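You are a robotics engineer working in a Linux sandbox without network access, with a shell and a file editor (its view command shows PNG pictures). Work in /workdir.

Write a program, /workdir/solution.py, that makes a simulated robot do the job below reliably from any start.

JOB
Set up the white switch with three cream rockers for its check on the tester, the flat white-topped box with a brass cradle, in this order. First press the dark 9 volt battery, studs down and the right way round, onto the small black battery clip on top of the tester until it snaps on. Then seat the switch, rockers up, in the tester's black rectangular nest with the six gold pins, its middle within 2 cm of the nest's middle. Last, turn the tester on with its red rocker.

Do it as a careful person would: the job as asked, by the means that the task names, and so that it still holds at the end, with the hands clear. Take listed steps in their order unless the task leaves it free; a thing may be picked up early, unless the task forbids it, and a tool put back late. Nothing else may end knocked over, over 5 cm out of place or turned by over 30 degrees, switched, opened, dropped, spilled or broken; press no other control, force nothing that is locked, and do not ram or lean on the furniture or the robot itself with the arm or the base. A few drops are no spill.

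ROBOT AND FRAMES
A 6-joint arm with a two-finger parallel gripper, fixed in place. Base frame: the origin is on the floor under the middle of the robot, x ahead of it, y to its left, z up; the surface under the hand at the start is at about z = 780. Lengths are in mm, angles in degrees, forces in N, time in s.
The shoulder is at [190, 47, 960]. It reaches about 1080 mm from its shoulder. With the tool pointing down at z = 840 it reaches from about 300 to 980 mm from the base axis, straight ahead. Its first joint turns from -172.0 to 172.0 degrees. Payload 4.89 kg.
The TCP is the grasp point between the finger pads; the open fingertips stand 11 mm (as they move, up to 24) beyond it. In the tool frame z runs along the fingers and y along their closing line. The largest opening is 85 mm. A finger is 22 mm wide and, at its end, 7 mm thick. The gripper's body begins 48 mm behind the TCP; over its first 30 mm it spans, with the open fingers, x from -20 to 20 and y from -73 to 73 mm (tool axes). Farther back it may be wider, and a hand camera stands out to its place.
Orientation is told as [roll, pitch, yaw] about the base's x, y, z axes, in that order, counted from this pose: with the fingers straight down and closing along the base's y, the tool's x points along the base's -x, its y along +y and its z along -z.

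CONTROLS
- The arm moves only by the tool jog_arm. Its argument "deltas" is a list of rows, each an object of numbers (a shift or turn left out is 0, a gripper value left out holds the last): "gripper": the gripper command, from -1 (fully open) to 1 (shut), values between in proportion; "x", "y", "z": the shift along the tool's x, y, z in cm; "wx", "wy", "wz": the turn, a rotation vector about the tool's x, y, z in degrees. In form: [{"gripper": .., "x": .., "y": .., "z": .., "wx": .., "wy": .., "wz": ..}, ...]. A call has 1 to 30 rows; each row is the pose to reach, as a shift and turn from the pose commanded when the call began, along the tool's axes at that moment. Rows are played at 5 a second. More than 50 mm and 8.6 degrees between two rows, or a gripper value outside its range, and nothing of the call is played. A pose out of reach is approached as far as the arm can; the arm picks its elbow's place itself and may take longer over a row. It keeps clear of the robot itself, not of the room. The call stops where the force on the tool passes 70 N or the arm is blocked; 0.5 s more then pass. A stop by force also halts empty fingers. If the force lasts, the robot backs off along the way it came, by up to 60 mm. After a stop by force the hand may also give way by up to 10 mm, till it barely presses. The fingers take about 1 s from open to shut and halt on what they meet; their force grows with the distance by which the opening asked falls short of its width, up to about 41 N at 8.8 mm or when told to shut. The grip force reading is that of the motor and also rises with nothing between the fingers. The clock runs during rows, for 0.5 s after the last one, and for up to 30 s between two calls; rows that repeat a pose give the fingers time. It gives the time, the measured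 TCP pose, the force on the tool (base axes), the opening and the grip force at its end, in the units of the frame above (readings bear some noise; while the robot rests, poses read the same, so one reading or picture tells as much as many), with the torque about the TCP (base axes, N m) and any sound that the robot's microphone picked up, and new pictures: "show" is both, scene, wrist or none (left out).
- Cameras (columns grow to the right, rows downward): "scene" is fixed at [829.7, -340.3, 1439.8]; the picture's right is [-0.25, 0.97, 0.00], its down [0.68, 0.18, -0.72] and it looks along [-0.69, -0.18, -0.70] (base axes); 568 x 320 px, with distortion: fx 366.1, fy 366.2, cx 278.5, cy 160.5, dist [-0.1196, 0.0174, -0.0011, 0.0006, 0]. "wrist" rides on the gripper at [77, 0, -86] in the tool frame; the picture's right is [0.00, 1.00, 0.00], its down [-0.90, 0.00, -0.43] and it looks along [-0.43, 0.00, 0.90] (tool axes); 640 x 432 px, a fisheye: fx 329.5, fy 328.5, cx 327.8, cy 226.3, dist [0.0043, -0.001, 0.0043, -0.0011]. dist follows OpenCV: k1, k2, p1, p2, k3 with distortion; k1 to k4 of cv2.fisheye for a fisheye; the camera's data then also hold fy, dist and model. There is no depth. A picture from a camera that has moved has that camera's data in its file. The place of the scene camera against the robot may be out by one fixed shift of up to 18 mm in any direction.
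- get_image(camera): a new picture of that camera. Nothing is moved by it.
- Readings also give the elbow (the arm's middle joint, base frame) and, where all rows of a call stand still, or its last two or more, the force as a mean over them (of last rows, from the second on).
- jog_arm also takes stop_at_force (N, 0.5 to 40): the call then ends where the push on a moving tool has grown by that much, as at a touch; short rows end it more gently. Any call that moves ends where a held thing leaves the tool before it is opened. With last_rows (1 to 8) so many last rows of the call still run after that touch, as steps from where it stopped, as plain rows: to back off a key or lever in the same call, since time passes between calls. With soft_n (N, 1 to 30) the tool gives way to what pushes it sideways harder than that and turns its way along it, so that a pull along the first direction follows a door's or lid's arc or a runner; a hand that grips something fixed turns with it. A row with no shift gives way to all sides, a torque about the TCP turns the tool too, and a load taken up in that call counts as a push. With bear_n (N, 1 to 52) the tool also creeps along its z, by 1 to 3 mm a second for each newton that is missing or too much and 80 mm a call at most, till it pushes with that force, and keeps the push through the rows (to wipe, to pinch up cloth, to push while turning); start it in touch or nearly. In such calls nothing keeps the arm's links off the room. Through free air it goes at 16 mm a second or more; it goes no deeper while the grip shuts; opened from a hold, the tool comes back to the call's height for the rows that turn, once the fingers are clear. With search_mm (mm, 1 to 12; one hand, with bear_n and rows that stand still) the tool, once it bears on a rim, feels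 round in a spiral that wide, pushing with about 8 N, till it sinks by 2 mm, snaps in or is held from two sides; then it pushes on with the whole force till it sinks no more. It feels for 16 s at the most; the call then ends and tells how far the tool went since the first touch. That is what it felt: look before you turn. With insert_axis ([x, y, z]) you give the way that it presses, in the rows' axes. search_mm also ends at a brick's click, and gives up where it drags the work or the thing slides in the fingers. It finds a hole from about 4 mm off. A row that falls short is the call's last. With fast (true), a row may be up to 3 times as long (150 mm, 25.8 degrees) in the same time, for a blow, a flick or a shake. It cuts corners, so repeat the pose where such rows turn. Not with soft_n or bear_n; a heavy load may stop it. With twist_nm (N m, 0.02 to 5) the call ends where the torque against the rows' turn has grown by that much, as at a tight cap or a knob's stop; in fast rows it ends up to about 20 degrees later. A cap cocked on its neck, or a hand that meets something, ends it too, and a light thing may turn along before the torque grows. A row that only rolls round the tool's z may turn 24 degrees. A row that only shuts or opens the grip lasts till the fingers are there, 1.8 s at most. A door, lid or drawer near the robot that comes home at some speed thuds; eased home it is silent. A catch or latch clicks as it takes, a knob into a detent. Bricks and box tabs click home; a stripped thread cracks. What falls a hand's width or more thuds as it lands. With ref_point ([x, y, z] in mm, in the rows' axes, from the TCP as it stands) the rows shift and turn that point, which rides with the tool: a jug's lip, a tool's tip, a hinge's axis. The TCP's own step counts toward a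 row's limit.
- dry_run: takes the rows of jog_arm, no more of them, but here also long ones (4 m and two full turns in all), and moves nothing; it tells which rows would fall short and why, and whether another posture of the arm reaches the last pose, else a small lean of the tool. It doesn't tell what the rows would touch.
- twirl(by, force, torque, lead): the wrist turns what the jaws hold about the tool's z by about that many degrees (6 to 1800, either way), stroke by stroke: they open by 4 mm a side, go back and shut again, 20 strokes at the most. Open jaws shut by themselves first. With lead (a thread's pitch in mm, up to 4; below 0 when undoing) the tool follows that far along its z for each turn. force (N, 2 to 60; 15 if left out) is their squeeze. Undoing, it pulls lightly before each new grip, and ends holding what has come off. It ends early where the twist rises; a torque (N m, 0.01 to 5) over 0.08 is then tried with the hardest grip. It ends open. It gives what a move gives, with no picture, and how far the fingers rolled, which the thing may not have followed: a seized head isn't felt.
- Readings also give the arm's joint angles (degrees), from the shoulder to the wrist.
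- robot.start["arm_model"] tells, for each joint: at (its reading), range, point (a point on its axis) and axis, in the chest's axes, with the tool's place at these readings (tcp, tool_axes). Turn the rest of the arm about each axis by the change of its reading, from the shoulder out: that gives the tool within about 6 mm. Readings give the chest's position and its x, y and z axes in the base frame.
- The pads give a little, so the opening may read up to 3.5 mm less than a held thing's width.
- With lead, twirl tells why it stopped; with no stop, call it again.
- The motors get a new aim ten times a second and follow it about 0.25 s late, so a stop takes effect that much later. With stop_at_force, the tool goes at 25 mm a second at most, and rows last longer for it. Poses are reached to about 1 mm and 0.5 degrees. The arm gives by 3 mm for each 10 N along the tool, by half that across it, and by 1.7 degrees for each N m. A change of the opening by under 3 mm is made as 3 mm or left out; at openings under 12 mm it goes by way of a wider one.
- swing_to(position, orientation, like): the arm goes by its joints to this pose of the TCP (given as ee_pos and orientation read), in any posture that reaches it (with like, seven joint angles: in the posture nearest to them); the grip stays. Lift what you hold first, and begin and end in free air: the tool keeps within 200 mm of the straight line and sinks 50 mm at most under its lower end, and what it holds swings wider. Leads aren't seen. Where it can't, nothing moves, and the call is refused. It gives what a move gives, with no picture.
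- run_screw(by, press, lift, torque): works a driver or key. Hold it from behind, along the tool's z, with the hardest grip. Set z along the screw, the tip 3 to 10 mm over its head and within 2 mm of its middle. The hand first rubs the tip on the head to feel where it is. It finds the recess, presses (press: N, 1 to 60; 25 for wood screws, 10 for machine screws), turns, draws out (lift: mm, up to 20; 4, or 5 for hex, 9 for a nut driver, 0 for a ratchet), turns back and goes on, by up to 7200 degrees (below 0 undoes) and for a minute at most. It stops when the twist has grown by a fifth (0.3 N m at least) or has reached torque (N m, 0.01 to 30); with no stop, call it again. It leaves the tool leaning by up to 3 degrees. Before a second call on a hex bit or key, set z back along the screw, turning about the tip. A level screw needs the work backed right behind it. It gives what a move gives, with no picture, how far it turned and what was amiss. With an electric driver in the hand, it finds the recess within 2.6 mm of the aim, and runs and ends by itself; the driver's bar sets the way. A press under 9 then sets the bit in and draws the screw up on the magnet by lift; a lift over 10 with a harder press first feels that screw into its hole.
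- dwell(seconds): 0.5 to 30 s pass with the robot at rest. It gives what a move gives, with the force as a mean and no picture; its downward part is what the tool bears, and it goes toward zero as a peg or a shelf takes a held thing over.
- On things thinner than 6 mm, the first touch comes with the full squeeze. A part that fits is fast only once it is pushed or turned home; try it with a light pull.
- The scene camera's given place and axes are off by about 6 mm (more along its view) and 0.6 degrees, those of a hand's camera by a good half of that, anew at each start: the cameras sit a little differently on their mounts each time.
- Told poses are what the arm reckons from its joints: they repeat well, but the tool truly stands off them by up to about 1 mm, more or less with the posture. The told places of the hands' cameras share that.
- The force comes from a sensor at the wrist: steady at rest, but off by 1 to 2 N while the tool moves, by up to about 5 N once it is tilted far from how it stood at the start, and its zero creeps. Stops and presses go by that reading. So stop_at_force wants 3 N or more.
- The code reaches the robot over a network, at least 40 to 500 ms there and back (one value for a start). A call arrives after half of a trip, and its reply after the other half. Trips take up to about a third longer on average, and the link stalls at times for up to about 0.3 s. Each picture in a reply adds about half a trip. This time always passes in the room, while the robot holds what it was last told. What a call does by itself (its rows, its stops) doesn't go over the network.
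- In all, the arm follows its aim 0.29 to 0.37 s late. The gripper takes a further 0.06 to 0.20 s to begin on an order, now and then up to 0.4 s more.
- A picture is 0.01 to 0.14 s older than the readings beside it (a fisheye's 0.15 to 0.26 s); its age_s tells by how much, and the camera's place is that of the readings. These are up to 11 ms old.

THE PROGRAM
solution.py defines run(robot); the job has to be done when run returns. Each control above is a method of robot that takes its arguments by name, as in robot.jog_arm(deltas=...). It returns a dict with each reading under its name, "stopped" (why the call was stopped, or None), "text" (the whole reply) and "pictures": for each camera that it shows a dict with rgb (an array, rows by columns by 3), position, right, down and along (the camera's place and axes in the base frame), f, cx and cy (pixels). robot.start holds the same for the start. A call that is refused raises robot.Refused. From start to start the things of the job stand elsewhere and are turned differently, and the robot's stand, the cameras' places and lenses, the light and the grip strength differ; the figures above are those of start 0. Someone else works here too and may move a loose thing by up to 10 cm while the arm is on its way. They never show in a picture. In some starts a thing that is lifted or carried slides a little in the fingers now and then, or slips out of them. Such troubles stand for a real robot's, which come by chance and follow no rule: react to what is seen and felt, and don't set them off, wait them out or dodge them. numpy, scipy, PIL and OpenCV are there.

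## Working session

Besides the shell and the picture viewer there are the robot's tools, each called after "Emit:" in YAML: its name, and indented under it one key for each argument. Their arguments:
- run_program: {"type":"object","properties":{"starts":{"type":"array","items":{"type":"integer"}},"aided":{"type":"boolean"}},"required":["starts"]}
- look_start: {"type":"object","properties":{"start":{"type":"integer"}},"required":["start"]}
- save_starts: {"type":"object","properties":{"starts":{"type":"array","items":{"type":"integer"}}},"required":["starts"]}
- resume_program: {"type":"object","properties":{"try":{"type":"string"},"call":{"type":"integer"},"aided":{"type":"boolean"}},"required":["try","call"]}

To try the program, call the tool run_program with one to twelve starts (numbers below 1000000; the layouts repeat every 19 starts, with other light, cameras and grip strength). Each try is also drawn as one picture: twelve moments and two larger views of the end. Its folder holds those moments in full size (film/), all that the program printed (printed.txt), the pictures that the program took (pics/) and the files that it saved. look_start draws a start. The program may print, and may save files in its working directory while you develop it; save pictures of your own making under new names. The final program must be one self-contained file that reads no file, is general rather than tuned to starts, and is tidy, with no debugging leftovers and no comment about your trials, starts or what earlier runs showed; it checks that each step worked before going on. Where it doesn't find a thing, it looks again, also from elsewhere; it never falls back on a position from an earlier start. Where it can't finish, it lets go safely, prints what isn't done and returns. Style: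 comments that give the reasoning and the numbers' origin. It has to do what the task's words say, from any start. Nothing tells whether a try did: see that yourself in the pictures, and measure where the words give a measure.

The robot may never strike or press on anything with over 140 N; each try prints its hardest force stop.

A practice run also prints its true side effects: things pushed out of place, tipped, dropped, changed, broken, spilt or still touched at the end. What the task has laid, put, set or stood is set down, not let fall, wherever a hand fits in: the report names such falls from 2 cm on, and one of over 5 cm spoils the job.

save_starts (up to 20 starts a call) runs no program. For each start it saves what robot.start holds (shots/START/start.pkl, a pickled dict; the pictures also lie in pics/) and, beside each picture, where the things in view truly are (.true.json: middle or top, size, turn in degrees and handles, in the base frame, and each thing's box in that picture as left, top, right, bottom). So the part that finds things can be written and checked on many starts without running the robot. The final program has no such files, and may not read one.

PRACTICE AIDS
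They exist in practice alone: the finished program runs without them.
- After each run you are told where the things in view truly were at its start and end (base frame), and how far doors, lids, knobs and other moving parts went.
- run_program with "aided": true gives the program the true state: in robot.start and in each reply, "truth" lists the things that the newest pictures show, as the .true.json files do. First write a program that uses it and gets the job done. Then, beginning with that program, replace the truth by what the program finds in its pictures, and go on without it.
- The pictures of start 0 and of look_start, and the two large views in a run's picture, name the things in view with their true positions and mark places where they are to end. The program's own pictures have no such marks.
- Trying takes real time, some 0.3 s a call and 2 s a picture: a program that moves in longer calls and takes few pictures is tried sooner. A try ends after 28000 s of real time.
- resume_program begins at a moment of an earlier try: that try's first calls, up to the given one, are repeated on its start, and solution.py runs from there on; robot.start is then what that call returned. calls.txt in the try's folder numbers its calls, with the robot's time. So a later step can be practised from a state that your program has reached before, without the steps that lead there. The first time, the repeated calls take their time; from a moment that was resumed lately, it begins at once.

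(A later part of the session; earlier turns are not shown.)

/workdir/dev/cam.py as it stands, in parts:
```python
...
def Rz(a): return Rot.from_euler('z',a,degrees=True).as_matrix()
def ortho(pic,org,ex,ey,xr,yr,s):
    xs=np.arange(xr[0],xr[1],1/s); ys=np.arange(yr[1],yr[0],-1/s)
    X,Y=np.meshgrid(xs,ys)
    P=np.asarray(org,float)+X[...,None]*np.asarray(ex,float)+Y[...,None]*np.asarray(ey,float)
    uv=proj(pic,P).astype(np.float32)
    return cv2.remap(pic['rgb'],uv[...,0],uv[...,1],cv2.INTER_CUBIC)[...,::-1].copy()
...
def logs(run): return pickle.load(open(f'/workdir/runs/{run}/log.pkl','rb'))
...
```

Emit:
run_program:
  starts: [19,20,21,22,23,24,25,26,27,28]
  aided: true

```text
start 19: the program ran to its end; ended at 40 s after 21 calls; force stops 0; side effects: none; picture: runs/010_start19/film.png
truly, at the start (base frame, mm): continuity tester middle [385.0, -480.0, 810.0], turned -140.0 degrees; white triple switch middle [322.0, -699.0, 792.0], turned 177.0 degrees; tester nest top [443.0, -440.0, 816.0], turned -140.0 degrees; tester power switch middle [290.0, -498.0, 819.0], turned to -7.0 degrees (shut -7.0, open 7.0); 9 volt battery middle [200.0, -530.0, 803.0], turned 180.0 degrees; short red wire middle [-66.0, -645.0, 782.0], turned 154.0 degrees; clear-handled screwdriver middle [145.0, -784.0, 788.0], turned -73.0 degrees; white switch third rocker middle [323.0, -680.0, 804.0], turned to 7.0 degrees (shut -7.0, open 7.0); single-stripped white lead middle [187.0, -765.0, 782.0], turned 102.0 degrees; white switch second rocker middle [322.0, -699.0, 804.0], turned to 7.0 degrees (shut -7.0, open 7.0); orange combination pliers middle [-95.0, -713.0, 789.0], turned -69.0 degrees; white switch first rocker middle [321.0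, -718.0, 804.0], turned to -7.0 degrees (shut -7.0, open 7.0); pliers handle middle [-125.0, -703.0, 789.0], turned to 0.0 degrees (shut 0.0, open 30.0); single-stripped blue lead middle [170.0, -812.0, 782.0], turned 89.0 degrees; copper snippet middle [10.0, -813.0, 781.0], turned 163.0 degrees; half-stripped blue wire middle [139.0, -846.0, 782.0], turned 94.0 degrees
truly, at the end (base frame, mm): continuity tester middle [385.0, -480.0, 810.0], turned -140.0 degrees; white triple switch middle [322.0, -699.0, 792.0], turned 177.0 degrees; tester nest top [443.0, -440.0, 816.0], turned -140.0 degrees; tester power switch middle [290.0, -498.0, 819.0], turned to -7.0 degrees (shut -7.0, open 7.0); white switch first rocker middle [321.0, -718.0, 804.0], turned to -7.0 degrees (shut -7.0, open 7.0); white switch second rocker middle [322.0, -699.0, 804.0], turned to 7.0 degrees (shut -7.0, open 7.0); white switch third rocker middle [323.0, -680.0, 804.0], turned to 7.0 degrees (shut -7.0, open 7.0); single-stripped white lead middle [187.0, -765.0, 782.0], turned 102.0 degrees; single-stripped blue lead middle [170.0, -812.0, 782.0], turned 89.0 degrees; hooked white wire middle [224.0, -861.0, 782.0], turned 29.0 degrees; cream surface socket middle [508.0, -749.0, 800.0], turned -174.0 degrees; clear-handled screwdriver middle [145.0, -784.0, 788.0], turned -73.0 degrees; short white wire middle [230.0, -909.0, 828.0], turned -143.0 degrees; short white wire middle [235.0, -914.0, 824.0], turned -160.0 degrees; short white wire middle [230.0, -924.0, 831.0], turned -95.0 degrees; short white wire middle [246.0, -937.0, 829.0], turned -75.0 degrees
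truly, parts that move: tester power switch turns from -7 (shut) to 7 (open) degrees: -7 at the start, -7 to -7 on the way, -7 at the end; white switch third rocker turns from -7 (shut) to 7 (open) degrees: 7 at the start, 7 to 7 on the way, 7 at the end; white switch second rocker turns from -7 (shut) to 7 (open) degrees: 7 at the start, 7 to 7 on the way, 7 at the end; white switch first rocker turns from -7 (shut) to 7 (open) degrees: -7 at the start, -7 to -7 on the way, -7 at the end; pliers handle turns from 0 (shut) to 30 (open) degrees: 0 at the start, 0 to 0 on the way, 0 at the end; sprung contact pin slides from 0 (shut) to 2 (open) mm: -0 at the start, -0 to -0 on the way, -0 at the end

start 20: the program ran to its end; ended at 43 s after 21 calls; force stops 0; side effects: none; picture: runs/010_start20/film.png
truly, at the start (base frame, mm): continuity tester middle [438.0, -589.0, 810.0], turned 66.0 degrees; white triple switch middle [396.0, -828.0, 792.0], turned 177.0 degrees; tester nest top [403.0, -650.0, 816.0], turned 66.0 degrees; tester power switch middle [515.0, -531.0, 819.0], turned to -7.0 degrees (shut -7.0, open 7.0); 9 volt battery middle [250.0, -580.0, 803.0], turned 180.0 degrees; short red wire middle [-16.0, -695.0, 782.0], turned 154.0 degrees; orange combination pliers middle [-45.0, -763.0, 789.0], turned -69.0 degrees
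truly, at the end (base frame, mm): continuity tester middle [438.0, -589.0, 810.0], turned 66.0 degrees; white triple switch middle [396.0, -828.0, 792.0], turned 177.0 degrees; tester nest top [403.0, -650.0, 816.0], turned 66.0 degrees; tester power switch middle [515.0, -531.0, 819.0], turned to -7.0 degrees (shut -7.0, open 7.0); white switch second rocker middle [396.0, -828.0, 804.0], turned to 7.0 degrees (shut -7.0, open 7.0); white switch first rocker middle [395.0, -847.0, 804.0], turned to -7.0 degrees (shut -7.0, open 7.0); white switch third rocker middle [397.0, -809.0, 804.0], turned to 7.0 degrees (shut -7.0, open 7.0); short green wire middle [362.0, -954.0, 811.0], turned 176.0 degrees; short green wire middle [349.0, -950.0, 806.0], turned 173.0 degrees; short green wire middle [339.0, -943.0, 799.0], turned -179.0 degrees; short green wire middle [363.0, -963.0, 812.0], turned 170.0 degrees; taped green wire bundle middle [355.0, -950.0, 791.0], turned -180.0 degrees; short green wire middle [348.0, -962.0, 809.0], turned -176.0 degrees; short green wire middle [359.0, -968.0, 811.0], turned -135.0 degrees; short green wire middle [369.0, -970.0, 809.0], turned -148.0 degrees; short green wire middle [341.0, -970.0, 812.0], turned -155.0 degrees
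truly, parts that move: tester power switch turns from -7 (shut) to 7 (open) degrees: -7 at the start, -7 to -7 on the way, -7 at the end; white switch third rocker turns from -7 (shut) to 7 (open) degrees: 7 at the start, 7 to 7 on the way, 7 at the end; white switch second rocker turns from -7 (shut) to 7 (open) degrees: 7 at the start, 7 to 7 on the way, 7 at the end; white switch first rocker turns from -7 (shut) to 7 (open) degrees: -7 at the start, -7 to -7 on the way, -7 at the end; earth terminal screw turns from 0 (shut) to 540 (open) degrees: 0 at the start, 0 to 0 on the way, 0 at the end; live terminal screw turns from 0 (shut) to 540 (open) degrees: 0 at the start, 0 to 0 on the way, 0 at the end; neutral terminal screw turns from 0 (shut) to 540 (open) degrees: 0 at the start, 0 to 0 on the way, 0 at the end; lamp terminal screw turns from 0 (shut) to 540 (open) degrees: 0 at the start, 0 to 0 on the way, 0 at the end

start 21: the program ran to its end; ended at 40 s after 21 calls; force stops 0; side effects: none; picture: runs/010_start21/film.png
truly, at the start (base frame, mm): continuity tester middle [598.0, -529.0, 810.0], turned -24.0 degrees; white triple switch middle [333.0, -751.0, 792.0], turned 177.0 degrees; tester nest top [537.0, -493.0, 816.0], turned -24.0 degrees; tester power switch middle [655.0, -607.0, 819.0], turned to -7.0 degrees (shut -7.0, open 7.0); 9 volt battery middle [250.0, -480.0, 803.0], turned 180.0 degrees; clear-handled screwdriver middle [195.0, -734.0, 788.0], turned -73.0 degrees; single-stripped white lead middle [237.0, -715.0, 782.0], turned 102.0 degrees; short red wire middle [-16.0, -595.0, 782.0], turned 154.0 degrees; white switch third rocker middle [334.0, -732.0, 804.0], turned to 7.0 degrees (shut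 -7.0, open 7.0); single-stripped blue lead middle [220.0, -762.0, 782.0], turned 89.0 degrees; blue insulation offcut middle [52.0, -701.0, 782.0], turned 46.0 degrees; copper snippet middle [52.0, -708.0, 781.0], turned -146.0 degrees; copper snippet middle [64.0, -722.0, 781.0], turned 41.0 degrees; white switch second rocker middle [333.0, -751.0, 804.0], turned to 7.0 degrees (shut -7.0, open 7.0); orange combination pliers middle [-45.0, -663.0, 789.0], turned -69.0 degrees; red insulation offcut middle [101.0, -756.0, 782.0], turned 52.0 degrees
truly, at the end (base frame, mm): continuity tester middle [598.0, -529.0, 810.0], turned -24.0 degrees; white triple switch middle [333.0, -751.0, 792.0], turned 177.0 degrees; tester nest top [537.0, -493.0, 816.0], turned -24.0 degrees; tester power switch middle [655.0, -607.0, 819.0], turned to -7.0 degrees (shut -7.0, open 7.0); white switch first rocker middle [332.0, -770.0, 804.0], turned to -7.0 degrees (shut -7.0, open 7.0); white switch second rocker middle [333.0, -751.0, 804.0], turned to 7.0 degrees (shut -7.0, open 7.0); white switch third rocker middle [334.0, -732.0, 804.0], turned to 7.0 degrees (shut -7.0, open 7.0); short white wire middle [296.0, -863.0, 829.0], turned -59.0 degrees; short white wire middle [280.0, -859.0, 828.0], turned -143.0 degrees; short white wire middle [285.0, -864.0, 824.0], turned -160.0 degrees; short green wire middle [341.0, -870.0, 812.0], turned -155.0 degrees; short white wire middle [290.0, -870.0, 824.0], turned -57.0 degrees; short white wire middle [266.0, -856.0, 822.0], turned -147.0 degrees; short green wire middle [359.0, -868.0, 811.0], turned -135.0 degrees; short white wire middle [275.0, -868.0, 828.0], turned -67.0 degrees; short white wire middle [288.0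, -871.0, 816.0], turned -136.0 degrees
truly, parts that move: tester power switch turns from -7 (shut) to 7 (open) degrees: -7 at the start, -7 to -7 on the way, -7 at the end; white switch third rocker turns from -7 (shut) to 7 (open) degrees: 7 at the start, 7 to 7 on the way, 7 at the end; white switch second rocker turns from -7 (shut) to 7 (open) degrees: 7 at the start, 7 to 7 on the way, 7 at the end; white switch first rocker turns from -7 (shut) to 7 (open) degrees: -7 at the start, -7 to -7 on the way, -7 at the end; earth terminal screw turns from 0 (shut) to 540 (open) degrees: 0 at the start, 0 to 0 on the way, 0 at the end; neutral terminal screw turns from 0 (shut) to 540 (open) degrees: 0 at the start, 0 to 0 on the way, 0 at the end; live terminal screw turns from 0 (shut) to 540 (open) degrees: 0 at the start, 0 to 0 on the way, 0 at the end; feed terminal screw turns from 0 (shut) to 540 (open) degrees: 0 at the start, 0 to 0 on the way, 0 at the end

start 22: the program ran to its end; ended at 43 s after 21 calls; force stops 0; side effects: none; picture: runs/010_start22/film.png
truly, at the start (base frame, mm): continuity tester middle [418.0, -580.0, 810.0], turned 84.0 degrees; white triple switch middle [433.0, -787.0, 792.0], turned 177.0 degrees; tester nest top [403.0, -649.0, 816.0], turned 84.0 degrees; tester power switch middle [474.0, -502.0, 819.0], turned to -7.0 degrees (shut -7.0, open 7.0); 9 volt battery middle [250.0, -530.0, 803.0], turned 180.0 degrees; clear-handled screwdriver middle [195.0, -784.0, 788.0], turned -73.0 degrees; short red wire middle [-16.0, -645.0, 782.0], turned 154.0 degrees; single-stripped white lead middle [237.0, -765.0, 782.0], turned 102.0 degrees; blue insulation offcut middle [52.0, -751.0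, 782.0], turned 46.0 degrees; copper snippet middle [52.0, -758.0, 781.0], turned -146.0 degrees; copper snippet middle [64.0, -772.0, 781.0], turned 41.0 degrees; orange combination pliers middle [-45.0, -713.0, 789.0], turned -69.0 degrees; single-stripped blue lead middle [220.0, -812.0, 782.0], turned 89.0 degrees; red insulation offcut middle [101.0, -806.0, 782.0], turned 52.0 degrees; pliers handle middle [-75.0, -703.0, 789.0], turned to 0.0 degrees (shut 0.0, open 30.0); red insulation offcut middle [47.0, -805.0, 782.0], turned 46.0 degrees
truly, at the end (base frame, mm): continuity tester middle [418.0, -580.0, 810.0], turned 84.0 degrees; white triple switch middle [433.0, -787.0, 792.0], turned 177.0 degrees; tester nest top [403.0, -649.0, 816.0], turned 84.0 degrees; tester power switch middle [474.0, -502.0, 819.0], turned to -7.0 degrees (shut -7.0, open 7.0); white switch first rocker middle [432.0, -806.0, 804.0], turned to -7.0 degrees (shut -7.0, open 7.0); white switch second rocker middle [433.0, -787.0, 804.0], turned to 7.0 degrees (shut -7.0, open 7.0); white switch third rocker middle [434.0, -768.0, 804.0], turned to 7.0 degrees (shut -7.0, open 7.0); short green wire middle [369.0, -920.0, 809.0], turned -148.0 degrees; short green wire middle [359.0, -918.0, 811.0], turned -135.0 degrees; lamp terminal screw middle [559.0, -763.0, 809.0], turned to 0.0 degrees (shut 0.0, open 540.0); live terminal screw middle [548.0, -740.0, 809.0], turned to 0.0 degrees (shut 0.0, open 540.0); short green wire middle [362.0, -928.0, 809.0], turned -149.0 degrees; short green wire middle [364.0, -933.0, 808.0], turned -170.0 degrees; feed terminal screw middle [569.0, -762.0, 809.0], turned to 0.0 degrees (shut 0.0, open 540.0); short green wire middle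 [362.0, -937.0, 807.0], turned 148.0 degrees; short green wire middle [364.0, -939.0, 808.0], turned -178.0 degrees
truly, parts that move: tester power switch turns from -7 (shut) to 7 (open) degrees: -7 at the start, -7 to -7 on the way, -7 at the end; pliers handle turns from 0 (shut) to 30 (open) degrees: 0 at the start, 0 to 0 on the way, 0 at the end; white switch third rocker turns from -7 (shut) to 7 (open) degrees: 7 at the start, 7 to 7 on the way, 7 at the end; white switch second rocker turns from -7 (shut) to 7 (open) degrees: 7 at the start, 7 to 7 on the way, 7 at the end; white switch first rocker turns from -7 (shut) to 7 (open) degrees: -7 at the start, -7 to -7 on the way, -7 at the end; earth terminal screw turns from 0 (shut) to 540 (open) degrees: 0 at the start, 0 to 0 on the way, 0 at the end; live terminal screw turns from 0 (shut) to 540 (open) degrees: 0 at the start, 0 to 0 on the way, 0 at the end; neutral terminal screw turns from 0 (shut) to 540 (open) degrees: 0 at the start, 0 to 0 on the way, 0 at the end

start 23: the program ran to its end; ended at 39 s after 21 calls; force stops 0; side effects: none; picture: runs/010_start23/film.png
truly, at the start (base frame, mm): continuity tester middle [470.0, -454.0, 810.0], turned 76.0 degrees; white triple switch middle [323.0, -675.0, 792.0], turned 177.0 degrees; tester nest top [446.0, -520.0, 816.0], turned 76.0 degrees; tester power switch middle [536.0, -384.0, 819.0], turned to -7.0 degrees (shut -7.0, open 7.0); short red wire middle [-16.0, -645.0, 782.0], turned 154.0 degrees; 9 volt battery middle [250.0, -530.0, 803.0], turned 180.0 degrees; orange combination pliers middle [-45.0, -713.0, 789.0], turned -69.0 degrees; pliers handle middle [-75.0, -703.0, 789.0], turned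 to 0.0 degrees (shut 0.0, open 30.0); clear-handled screwdriver middle [195.0, -784.0, 788.0], turned -73.0 degrees; short red wire middle [-4.0, -800.0, 782.0], turned 63.0 degrees; light blue cable middle [-109.0, -776.0, 788.0]; white switch third rocker middle [324.0, -656.0, 804.0], turned to 7.0 degrees (shut -7.0, open 7.0); single-stripped white lead middle [237.0, -765.0, 782.0], turned 102.0 degrees; blue insulation offcut middle [2.0, -825.0, 782.0], turned 40.0 degrees; white switch second rocker middle [323.0, -675.0, 804.0], turned to 7.0 degrees (shut -7.0, open 7.0); short red wire middle [36.0, -834.0, 781.0], turned -149.0 degrees
truly, at the end (base frame, mm): continuity tester middle [470.0, -454.0, 810.0], turned 76.0 degrees; white triple switch middle [323.0, -675.0, 792.0], turned 177.0 degrees; tester nest top [446.0, -520.0, 816.0], turned 76.0 degrees; tester power switch middle [536.0, -384.0, 819.0], turned to -7.0 degrees (shut -7.0, open 7.0); white switch first rocker middle [322.0, -694.0, 804.0], turned to -7.0 degrees (shut -7.0, open 7.0); white switch second rocker middle [323.0, -675.0, 804.0], turned to 7.0 degrees (shut -7.0, open 7.0); white switch third rocker middle [324.0, -656.0, 804.0], turned to 7.0 degrees (shut -7.0, open 7.0); single-stripped white lead middle [237.0, -765.0, 782.0], turned 102.0 degrees; single-stripped blue lead middle [220.0, -812.0, 782.0], turned 89.0 degrees; clear-handled screwdriver middle [195.0, -784.0, 788.0], turned -73.0 degrees; hooked white wire middle [274.0, -861.0, 782.0], turned 29.0 degrees; 9 volt battery middle [250.0, -530.0, 803.0], turned 180.0 degrees; half-stripped blue wire middle [189.0, -846.0, 782.0], turned 94.0 degrees; sprung contact pin middle [425.0, -522.0, 818.0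], slid to -0.0 (shut 0.0, open 2.0); short white wire middle [280.0, -909.0, 828.0], turned -143.0 degrees; short white wire middle [296.0, -913.0, 829.0], turned -59.0 degrees
truly, parts that move: tester power switch turns from -7 (shut) to 7 (open) degrees: -7 at the start, -7 to -7 on the way, -7 at the end; pliers handle turns from 0 (shut) to 30 (open) degrees: 0 at the start, 0 to 0 on the way, 0 at the end; white switch third rocker turns from -7 (shut) to 7 (open) degrees: 7 at the start, 7 to 7 on the way, 7 at the end; white switch second rocker turns from -7 (shut) to 7 (open) degrees: 7 at the start, 7 to 7 on the way, 7 at the end; white switch first rocker turns from -7 (shut) to 7 (open) degrees: -7 at the start, -7 to -7 on the way, -7 at the end; earth terminal screw turns from 0 (shut) to 540 (open) degrees: 0 at the start, 0 to 0 on the way, 0 at the end; live terminal screw turns from 0 (shut) to 540 (open) degrees: 0 at the start, 0 to 0 on the way, 0 at the end; neutral terminal screw turns from 0 (shut) to 540 (open) degrees: 0 at the start, 0 to 0 on the way, 0 at the end

start 24: the program ran to its end; ended at 42 s after 21 calls; force stops 0; side effects: none; picture: runs/010_start24/film.png
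truly, at the start (base frame, mm): continuity tester middle [355.0, -557.0, 810.0], turned 111.0 degrees; white triple switch middle [298.0, -788.0, 792.0], turned 177.0 degrees; tester nest top [373.0, -625.0, 816.0], turned 111.0 degrees; tester power switch middle [370.0, -462.0, 819.0], turned to -7.0 degrees (shut -7.0, open 7.0); 9 volt battery middle [200.0, -530.0, 803.0], turned 180.0 degrees
truly, at the end (base frame, mm): continuity tester middle [355.0, -557.0, 810.0], turned 111.0 degrees; white triple switch middle [298.0, -788.0, 792.0], turned 177.0 degrees; tester nest top [373.0, -625.0, 816.0], turned 111.0 degrees; white switch first rocker middle [297.0, -807.0, 804.0], turned to -7.0 degrees (shut -7.0, open 7.0); white switch second rocker middle [298.0, -788.0, 804.0], turned to 7.0 degrees (shut -7.0, open 7.0); white switch third rocker middle [299.0, -769.0, 804.0], turned to 7.0 degrees (shut -7.0, open 7.0); short green wire middle [299.0, -900.0, 806.0], turned 173.0 degrees; short green wire middle [312.0, -904.0, 811.0], turned 176.0 degrees; short green wire middle [289.0, -893.0, 799.0], turned -179.0 degrees; short green wire middle [308.0, -908.0, 806.0], turned 174.0 degrees; short green wire middle [313.0, -913.0, 812.0], turned 170.0 degrees; short white wire middle [246.0, -913.0, 829.0], turned -59.0 degrees; taped green wire bundle middle [305.0, -900.0, 791.0], turned -180.0 degrees; short green wire middle [309.0, -918.0, 811.0], turned -135.0 degrees; short green wire middle [291.0, -920.0, 812.0], turned -155.0 degrees; short white wire middle [230.0, -909.0, 828.0], turned -143.0 degrees
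truly, parts that move: tester power switch turns from -7 (shut) to 7 (open) degrees: -7 at the start, -7 to -7 on the way, -7 at the end; white switch third rocker turns from -7 (shut) to 7 (open) degrees: 7 at the start, 7 to 7 on the way, 7 at the end; white switch second rocker turns from -7 (shut) to 7 (open) degrees: 7 at the start, 7 to 7 on the way, 7 at the end; white switch first rocker turns from -7 (shut) to 7 (open) degrees: -7 at the start, -7 to -7 on the way, -7 at the end; earth terminal screw turns from 0 (shut) to 540 (open) degrees: 0 at the start, 0 to 0 on the way, 0 at the end; live terminal screw turns from 0 (shut) to 540 (open) degrees: 0 at the start, 0 to 0 on the way, 0 at the end; neutral terminal screw turns from 0 (shut) to 540 (open) degrees: 0 at the start, 0 to 0 on the way, 0 at the end; lamp terminal screw turns from 0 (shut) to 540 (open) degrees: 0 at the start, 0 to 0 on the way, 0 at the end

start 25: the program ran to its end; ended at 39 s after 21 calls; force stops 0; side effects: none; picture: runs/010_start25/film.png
truly, at the start (base frame, mm): continuity tester middle [588.0, -456.0, 810.0], turned 124.0 degrees; white triple switch middle [295.0, -721.0, 792.0], turned 177.0 degrees; tester nest top [621.0, -518.0, 816.0], turned 124.0 degrees; tester power switch middle [580.0, -360.0, 819.0], turned to -7.0 degrees (shut -7.0, open 7.0); 9 volt battery middle [250.0, -530.0, 803.0], turned 180.0 degrees; white switch third rocker middle [296.0, -702.0, 804.0], turned to 7.0 degrees (shut -7.0, open 7.0); white switch second rocker middle [295.0, -721.0, 804.0], turned to 7.0 degrees (shut -7.0, open 7.0); white switch first rocker middle [294.0, -740.0, 804.0], turned to -7.0 degrees (shut -7.0, open 7.0);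 clear-handled screwdriver middle [195.0, -784.0, 788.0], turned -73.0 degrees; single-stripped white lead middle [237.0, -765.0, 782.0], turned 102.0 degrees; single-stripped blue lead middle [220.0, -812.0, 782.0], turned 89.0 degrees; short red wire middle [-16.0, -645.0, 782.0], turned 154.0 degrees; blue insulation offcut middle [52.0, -751.0, 782.0], turned 46.0 degrees
truly, at the end (base frame, mm): continuity tester middle [588.0, -456.0, 810.0], turned 124.0 degrees; white triple switch middle [295.0, -721.0, 792.0], turned 177.0 degrees; tester nest top [621.0, -518.0, 816.0], turned 124.0 degrees; tester power switch middle [580.0, -360.0, 819.0], turned to -7.0 degrees (shut -7.0, open 7.0); white switch first rocker middle [294.0, -740.0, 804.0], turned to -7.0 degrees (shut -7.0, open 7.0); white switch second rocker middle [295.0, -721.0, 804.0], turned to 7.0 degrees (shut -7.0, open 7.0); white switch third rocker middle [296.0, -702.0, 804.0], turned to 7.0 degrees (shut -7.0, open 7.0); single-stripped white lead middle [237.0, -765.0, 782.0], turned 102.0 degrees; single-stripped blue lead middle [220.0, -812.0, 782.0], turned 89.0 degrees; clear-handled screwdriver middle [195.0, -784.0, 788.0], turned -73.0 degrees; hooked white wire middle [274.0, -861.0, 782.0], turned 29.0 degrees; short white wire middle [296.0, -913.0, 829.0], turned -59.0 degrees; short white wire middle [286.0, -937.0, 832.0], turned -60.0 degrees; red insulation offcut middle [101.0, -806.0, 782.0], turned 52.0 degrees; short green wire middle [369.0, -951.0, 807.0], turned -150.0 degrees; short green wire middle [374.0, -950.0, 805.0], turned 149.0 degrees
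truly, parts that move: tester power switch turns from -7 (shut) to 7 (open) degrees: -7 at the start, -7 to -7 on the way, -7 at the end; white switch third rocker turns from -7 (shut) to 7 (open) degrees: 7 at the start, 7 to 7 on the way, 7 at the end; white switch second rocker turns from -7 (shut) to 7 (open) degrees: 7 at the start, 7 to 7 on the way, 7 at the end; white switch first rocker turns from -7 (shut) to 7 (open) degrees: -7 at the start, -7 to -7 on the way, -7 at the end; earth terminal screw turns from 0 (shut) to 540 (open) degrees: 0 at the start, 0 to 0 on the way, 0 at the end; neutral terminal screw turns from 0 (shut) to 540 (open) degrees: 0 at the start, 0 to 0 on the way, 0 at the end; pliers handle turns from 0 (shut) to 30 (open) degrees: 0 at the start, 0 to 0 on the way, 0 at the end

start 26: the program ran to its end; ended at 44 s after 21 calls; force stops 0; side effects: none; picture: runs/010_start26/film.png
truly, at the start (base frame, mm): continuity tester middle [526.0, -530.0, 810.0], turned 19.0 degrees; white triple switch middle [315.0, -729.0, 792.0], turned 177.0 degrees; tester nest top [457.0, -545.0, 816.0], turned 19.0 degrees; tester power switch middle [621.0, -548.0, 819.0], turned to -7.0 degrees (shut -7.0, open 7.0); 9 volt battery middle [250.0, -530.0, 803.0], turned 180.0 degrees; white switch third rocker middle [316.0, -710.0, 804.0], turned to 7.0 degrees (shut -7.0, open 7.0); white switch second rocker middle [315.0, -729.0, 804.0], turned to 7.0 degrees (shut -7.0, open 7.0); white switch first rocker middle [314.0, -748.0, 804.0], turned to -7.0 degrees (shut -7.0, open 7.0)
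truly, at the end (base frame, mm): continuity tester middle [526.0, -530.0, 810.0], turned 19.0 degrees; white triple switch middle [315.0, -729.0, 792.0], turned 177.0 degrees; tester nest top [457.0, -545.0, 816.0], turned 19.0 degrees; tester power switch middle [621.0, -548.0, 819.0], turned to -7.0 degrees (shut -7.0, open 7.0); white switch first rocker middle [314.0, -748.0, 804.0], turned to -7.0 degrees (shut -7.0, open 7.0); white switch second rocker middle [315.0, -729.0, 804.0], turned to 7.0 degrees (shut -7.0, open 7.0); white switch third rocker middle [316.0, -710.0, 804.0], turned to 7.0 degrees (shut -7.0, open 7.0); single-stripped white lead middle [237.0, -765.0, 782.0], turned 102.0 degrees; single-stripped blue lead middle [220.0, -812.0, 782.0], turned 89.0 degrees; hooked white wire middle [274.0, -861.0, 782.0], turned 29.0 degrees; clear-handled screwdriver middle [195.0, -784.0, 788.0], turned -73.0 degrees; short white wire middle [280.0, -909.0, 828.0], turned -143.0 degrees; short white wire middle [296.0, -913.0, 829.0], turned -59.0 degrees; short white wire middle [285.0, -914.0, 824.0], turned -160.0 degrees; short white wire middle [265.0, -914.0, 831.0], turned -136.0 degrees; short white wire middle [290.0, -920.0, 824.0], turned -57.0 degrees
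truly, parts that move: tester power switch turns from -7 (shut) to 7 (open) degrees: -7 at the start, -7 to -7 on the way, -7 at the end; white switch third rocker turns from -7 (shut) to 7 (open) degrees: 7 at the start, 7 to 7 on the way, 7 at the end; white switch second rocker turns from -7 (shut) to 7 (open) degrees: 7 at the start, 7 to 7 on the way, 7 at the end; white switch first rocker turns from -7 (shut) to 7 (open) degrees: -7 at the start, -7 to -7 on the way, -7 at the end; earth terminal screw turns from 0 (shut) to 540 (open) degrees: 0 at the start, 0 to 0 on the way, 0 at the end; neutral terminal screw turns from 0 (shut) to 540 (open) degrees: 0 at the start, 0 to 0 on the way, 0 at the end; live terminal screw turns from 0 (shut) to 540 (open) degrees: 0 at the start, 0 to 0 on the way, 0 at the end; feed terminal screw turns from 0 (shut) to 540 (open) degrees: 0 at the start, 0 to 0 on the way, 0 at the end

start 27: the program ran to its end; ended at 39 s after 19 calls; force stops 0; side effects: none; picture: runs/010_start27/film.png
truly, at the start (base frame, mm): continuity tester middle [436.0, -534.0, 810.0], turned 172.0 degrees; white triple switch middle [45.0, -740.0, 792.0], turned 177.0 degrees; tester nest top [504.0, -551.0, 816.0], turned 172.0 degrees; tester power switch middle [360.0, -475.0, 819.0], turned to -7.0 degrees (shut -7.0, open 7.0); 9 volt battery middle [200.0, -580.0, 803.0], turned 180.0 degrees; white switch third rocker middle [46.0, -721.0, 804.0], turned to 7.0 degrees (shut -7.0, open 7.0); white switch second rocker middle [45.0, -740.0, 804.0], turned to 7.0 degrees (shut -7.0, open 7.0); short red wire middle [-66.0, -695.0, 782.0], turned 154.0 degrees; white switch first rocker middle [44.0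, -759.0, 804.0], turned to -7.0 degrees (shut -7.0, open 7.0); orange combination pliers middle [-95.0, -763.0, 789.0], turned -69.0 degrees; clear-handled screwdriver middle [145.0, -834.0, 788.0], turned -73.0 degrees; pliers handle middle [-125.0, -753.0, 789.0], turned to 0.0 degrees (shut 0.0, open 30.0)
truly, at the end (base frame, mm): continuity tester middle [436.0, -534.0, 810.0], turned 172.0 degrees; white triple switch middle [45.0, -740.0, 792.0], turned 177.0 degrees; tester nest top [504.0, -551.0, 816.0], turned 172.0 degrees; tester power switch middle [360.0, -475.0, 819.0], turned to -7.0 degrees (shut -7.0, open 7.0); white switch first rocker middle [44.0, -759.0, 804.0], turned to -7.0 degrees (shut -7.0, open 7.0); white switch second rocker middle [45.0, -740.0, 804.0], turned to 7.0 degrees (shut -7.0, open 7.0); white switch third rocker middle [46.0, -721.0, 804.0], turned to 7.0 degrees (shut -7.0, open 7.0); blue insulation offcut middle [2.0, -801.0, 782.0], turned 46.0 degrees; copper snippet middle [14.0, -822.0, 781.0], turned 41.0 degrees; copper snippet middle [2.0, -808.0, 781.0], turned -146.0 degrees; clear-handled screwdriver middle [145.0, -834.0, 788.0], turned -73.0 degrees; red insulation offcut middle [51.0, -856.0, 782.0], turned 52.0 degrees; red insulation offcut middle [-3.0, -855.0, 782.0], turned 46.0 degrees; copper snippet middle [10.0, -863.0, 781.0], turned 163.0 degrees; orange combination pliers middle [-95.0, -763.0, 789.0], turned -69.0 degrees; short red wire middle [-14.0, -884.0, 781.0], turned -149.0 degrees
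truly, parts that move: tester power switch turns from -7 (shut) to 7 (open) degrees: -7 at the start, -7 to -7 on the way, -7 at the end; white switch third rocker turns from -7 (shut) to 7 (open) degrees: 7 at the start, 7 to 7 on the way, 7 at the end; white switch second rocker turns from -7 (shut) to 7 (open) degrees: 7 at the start, 7 to 7 on the way, 7 at the end; white switch first rocker turns from -7 (shut) to 7 (open) degrees: -7 at the start, -7 to -7 on the way, -7 at the end; pliers handle turns from 0 (shut) to 30 (open) degrees: 0 at the start, 0 to 0 on the way, 0 at the end

start 28: the program ran to its end; ended at 41 s after 21 calls; force stops 0; side effects: none; picture: runs/010_start28/film.png
truly, at the start (base frame, mm): continuity tester middle [603.0, -512.0, 810.0], turned 107.0 degrees; white triple switch middle [229.0, -652.0, 792.0], turned 177.0 degrees; tester nest top [617.0, -581.0, 816.0], turned 107.0 degrees; tester power switch middle [623.0, -418.0, 819.0], turned to -7.0 degrees (shut -7.0, open 7.0); 9 volt battery middle [250.0, -580.0, 803.0], turned 180.0 degrees
truly, at the end (base frame, mm): continuity tester middle [603.0, -512.0, 810.0], turned 107.0 degrees; white triple switch middle [229.0, -652.0, 792.0], turned 177.0 degrees; tester nest top [617.0, -581.0, 816.0], turned 107.0 degrees; tester power switch middle [623.0, -418.0, 819.0], turned to -7.0 degrees (shut -7.0, open 7.0); white switch first rocker middle [228.0, -671.0, 804.0], turned to -7.0 degrees (shut -7.0, open 7.0); white switch second rocker middle [229.0, -652.0, 804.0], turned to 7.0 degrees (shut -7.0, open 7.0); white switch third rocker middle [230.0, -633.0, 804.0], turned to 7.0 degrees (shut -7.0, open 7.0); 9 volt battery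 middle [250.0, -580.0, 803.0], turned 180.0 degrees; single-stripped white lead middle [237.0, -815.0, 782.0], turned 102.0 degrees; clear-handled screwdriver middle [195.0, -834.0, 788.0], turned -73.0 degrees; single-stripped blue lead middle [220.0, -862.0, 782.0], turned 89.0 degrees; half-stripped blue wire middle [189.0, -896.0, 782.0], turned 94.0 degrees; red insulation offcut middle [101.0, -856.0, 782.0], turned 52.0 degrees; hooked white wire middle [274.0, -911.0, 782.0], turned 29.0 degrees; short red wire middle [-16.0, -695.0, 782.0], turned 154.0 degrees; blue insulation offcut middle [109.0, -911.0, 782.0], turned 52.0 degrees
truly, parts that move: tester power switch turns from -7 (shut) to 7 (open) degrees: -7 at the start, -7 to -7 on the way, -7 at the end; earth terminal screw turns from 0 (shut) to 540 (open) degrees: 0 at the start, 0 to 0 on the way, 0 at the end; neutral terminal screw turns from 0 (shut) to 540 (open) degrees: 0 at the start, 0 to 0 on the way, 0 at the end; white switch third rocker turns from -7 (shut) to 7 (open) degrees: 7 at the start, 7 to 7 on the way, 7 at the end; white switch second rocker turns from -7 (shut) to 7 (open) degrees: 7 at the start, 7 to 7 on the way, 7 at the end; white switch first rocker turns from -7 (shut) to 7 (open) degrees: -7 at the start, -7 to -7 on the way, -7 at the end; pliers handle turns from 0 (shut) to 30 (open) degrees: 0 at the start, 0 to 0 on the way, 0 at the end
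```

```bash
cd /workdir/dev; ls ../runs | tail -11; python -c "
from cam import *
ims=[]
for s in range(19,29):
    L=logs(f'010_start{s}')
    n,r,l=L[-1]; pic=r['pictures']['wrist']
    t=[t for t in r['truth'] if t['name']=='white triple switch'][0]
    R=Rz(t['yaw']); im=ortho(pic,[*t['centre'][:2],802.3],R[:,0],R[:,1],(-40,40),(-62,62),4)
    ims.append(im)
cv2.imwrite('a.png',np.vstack([np.hstack(ims[:5]),np.hstack(ims[5:])]))
print([l[0] for l in L])
"
```

```text
009_start8
010_start19
010_start20
010_start21
010_start22
010_start23
010_start24
010_start25
010_start26
010_start27
010_start28
['start', 'over', 'cal', 'cal', 'cal', 'bat_far', 'bat_near', 'bat_side', 'sw_far', 'sw_near']
```

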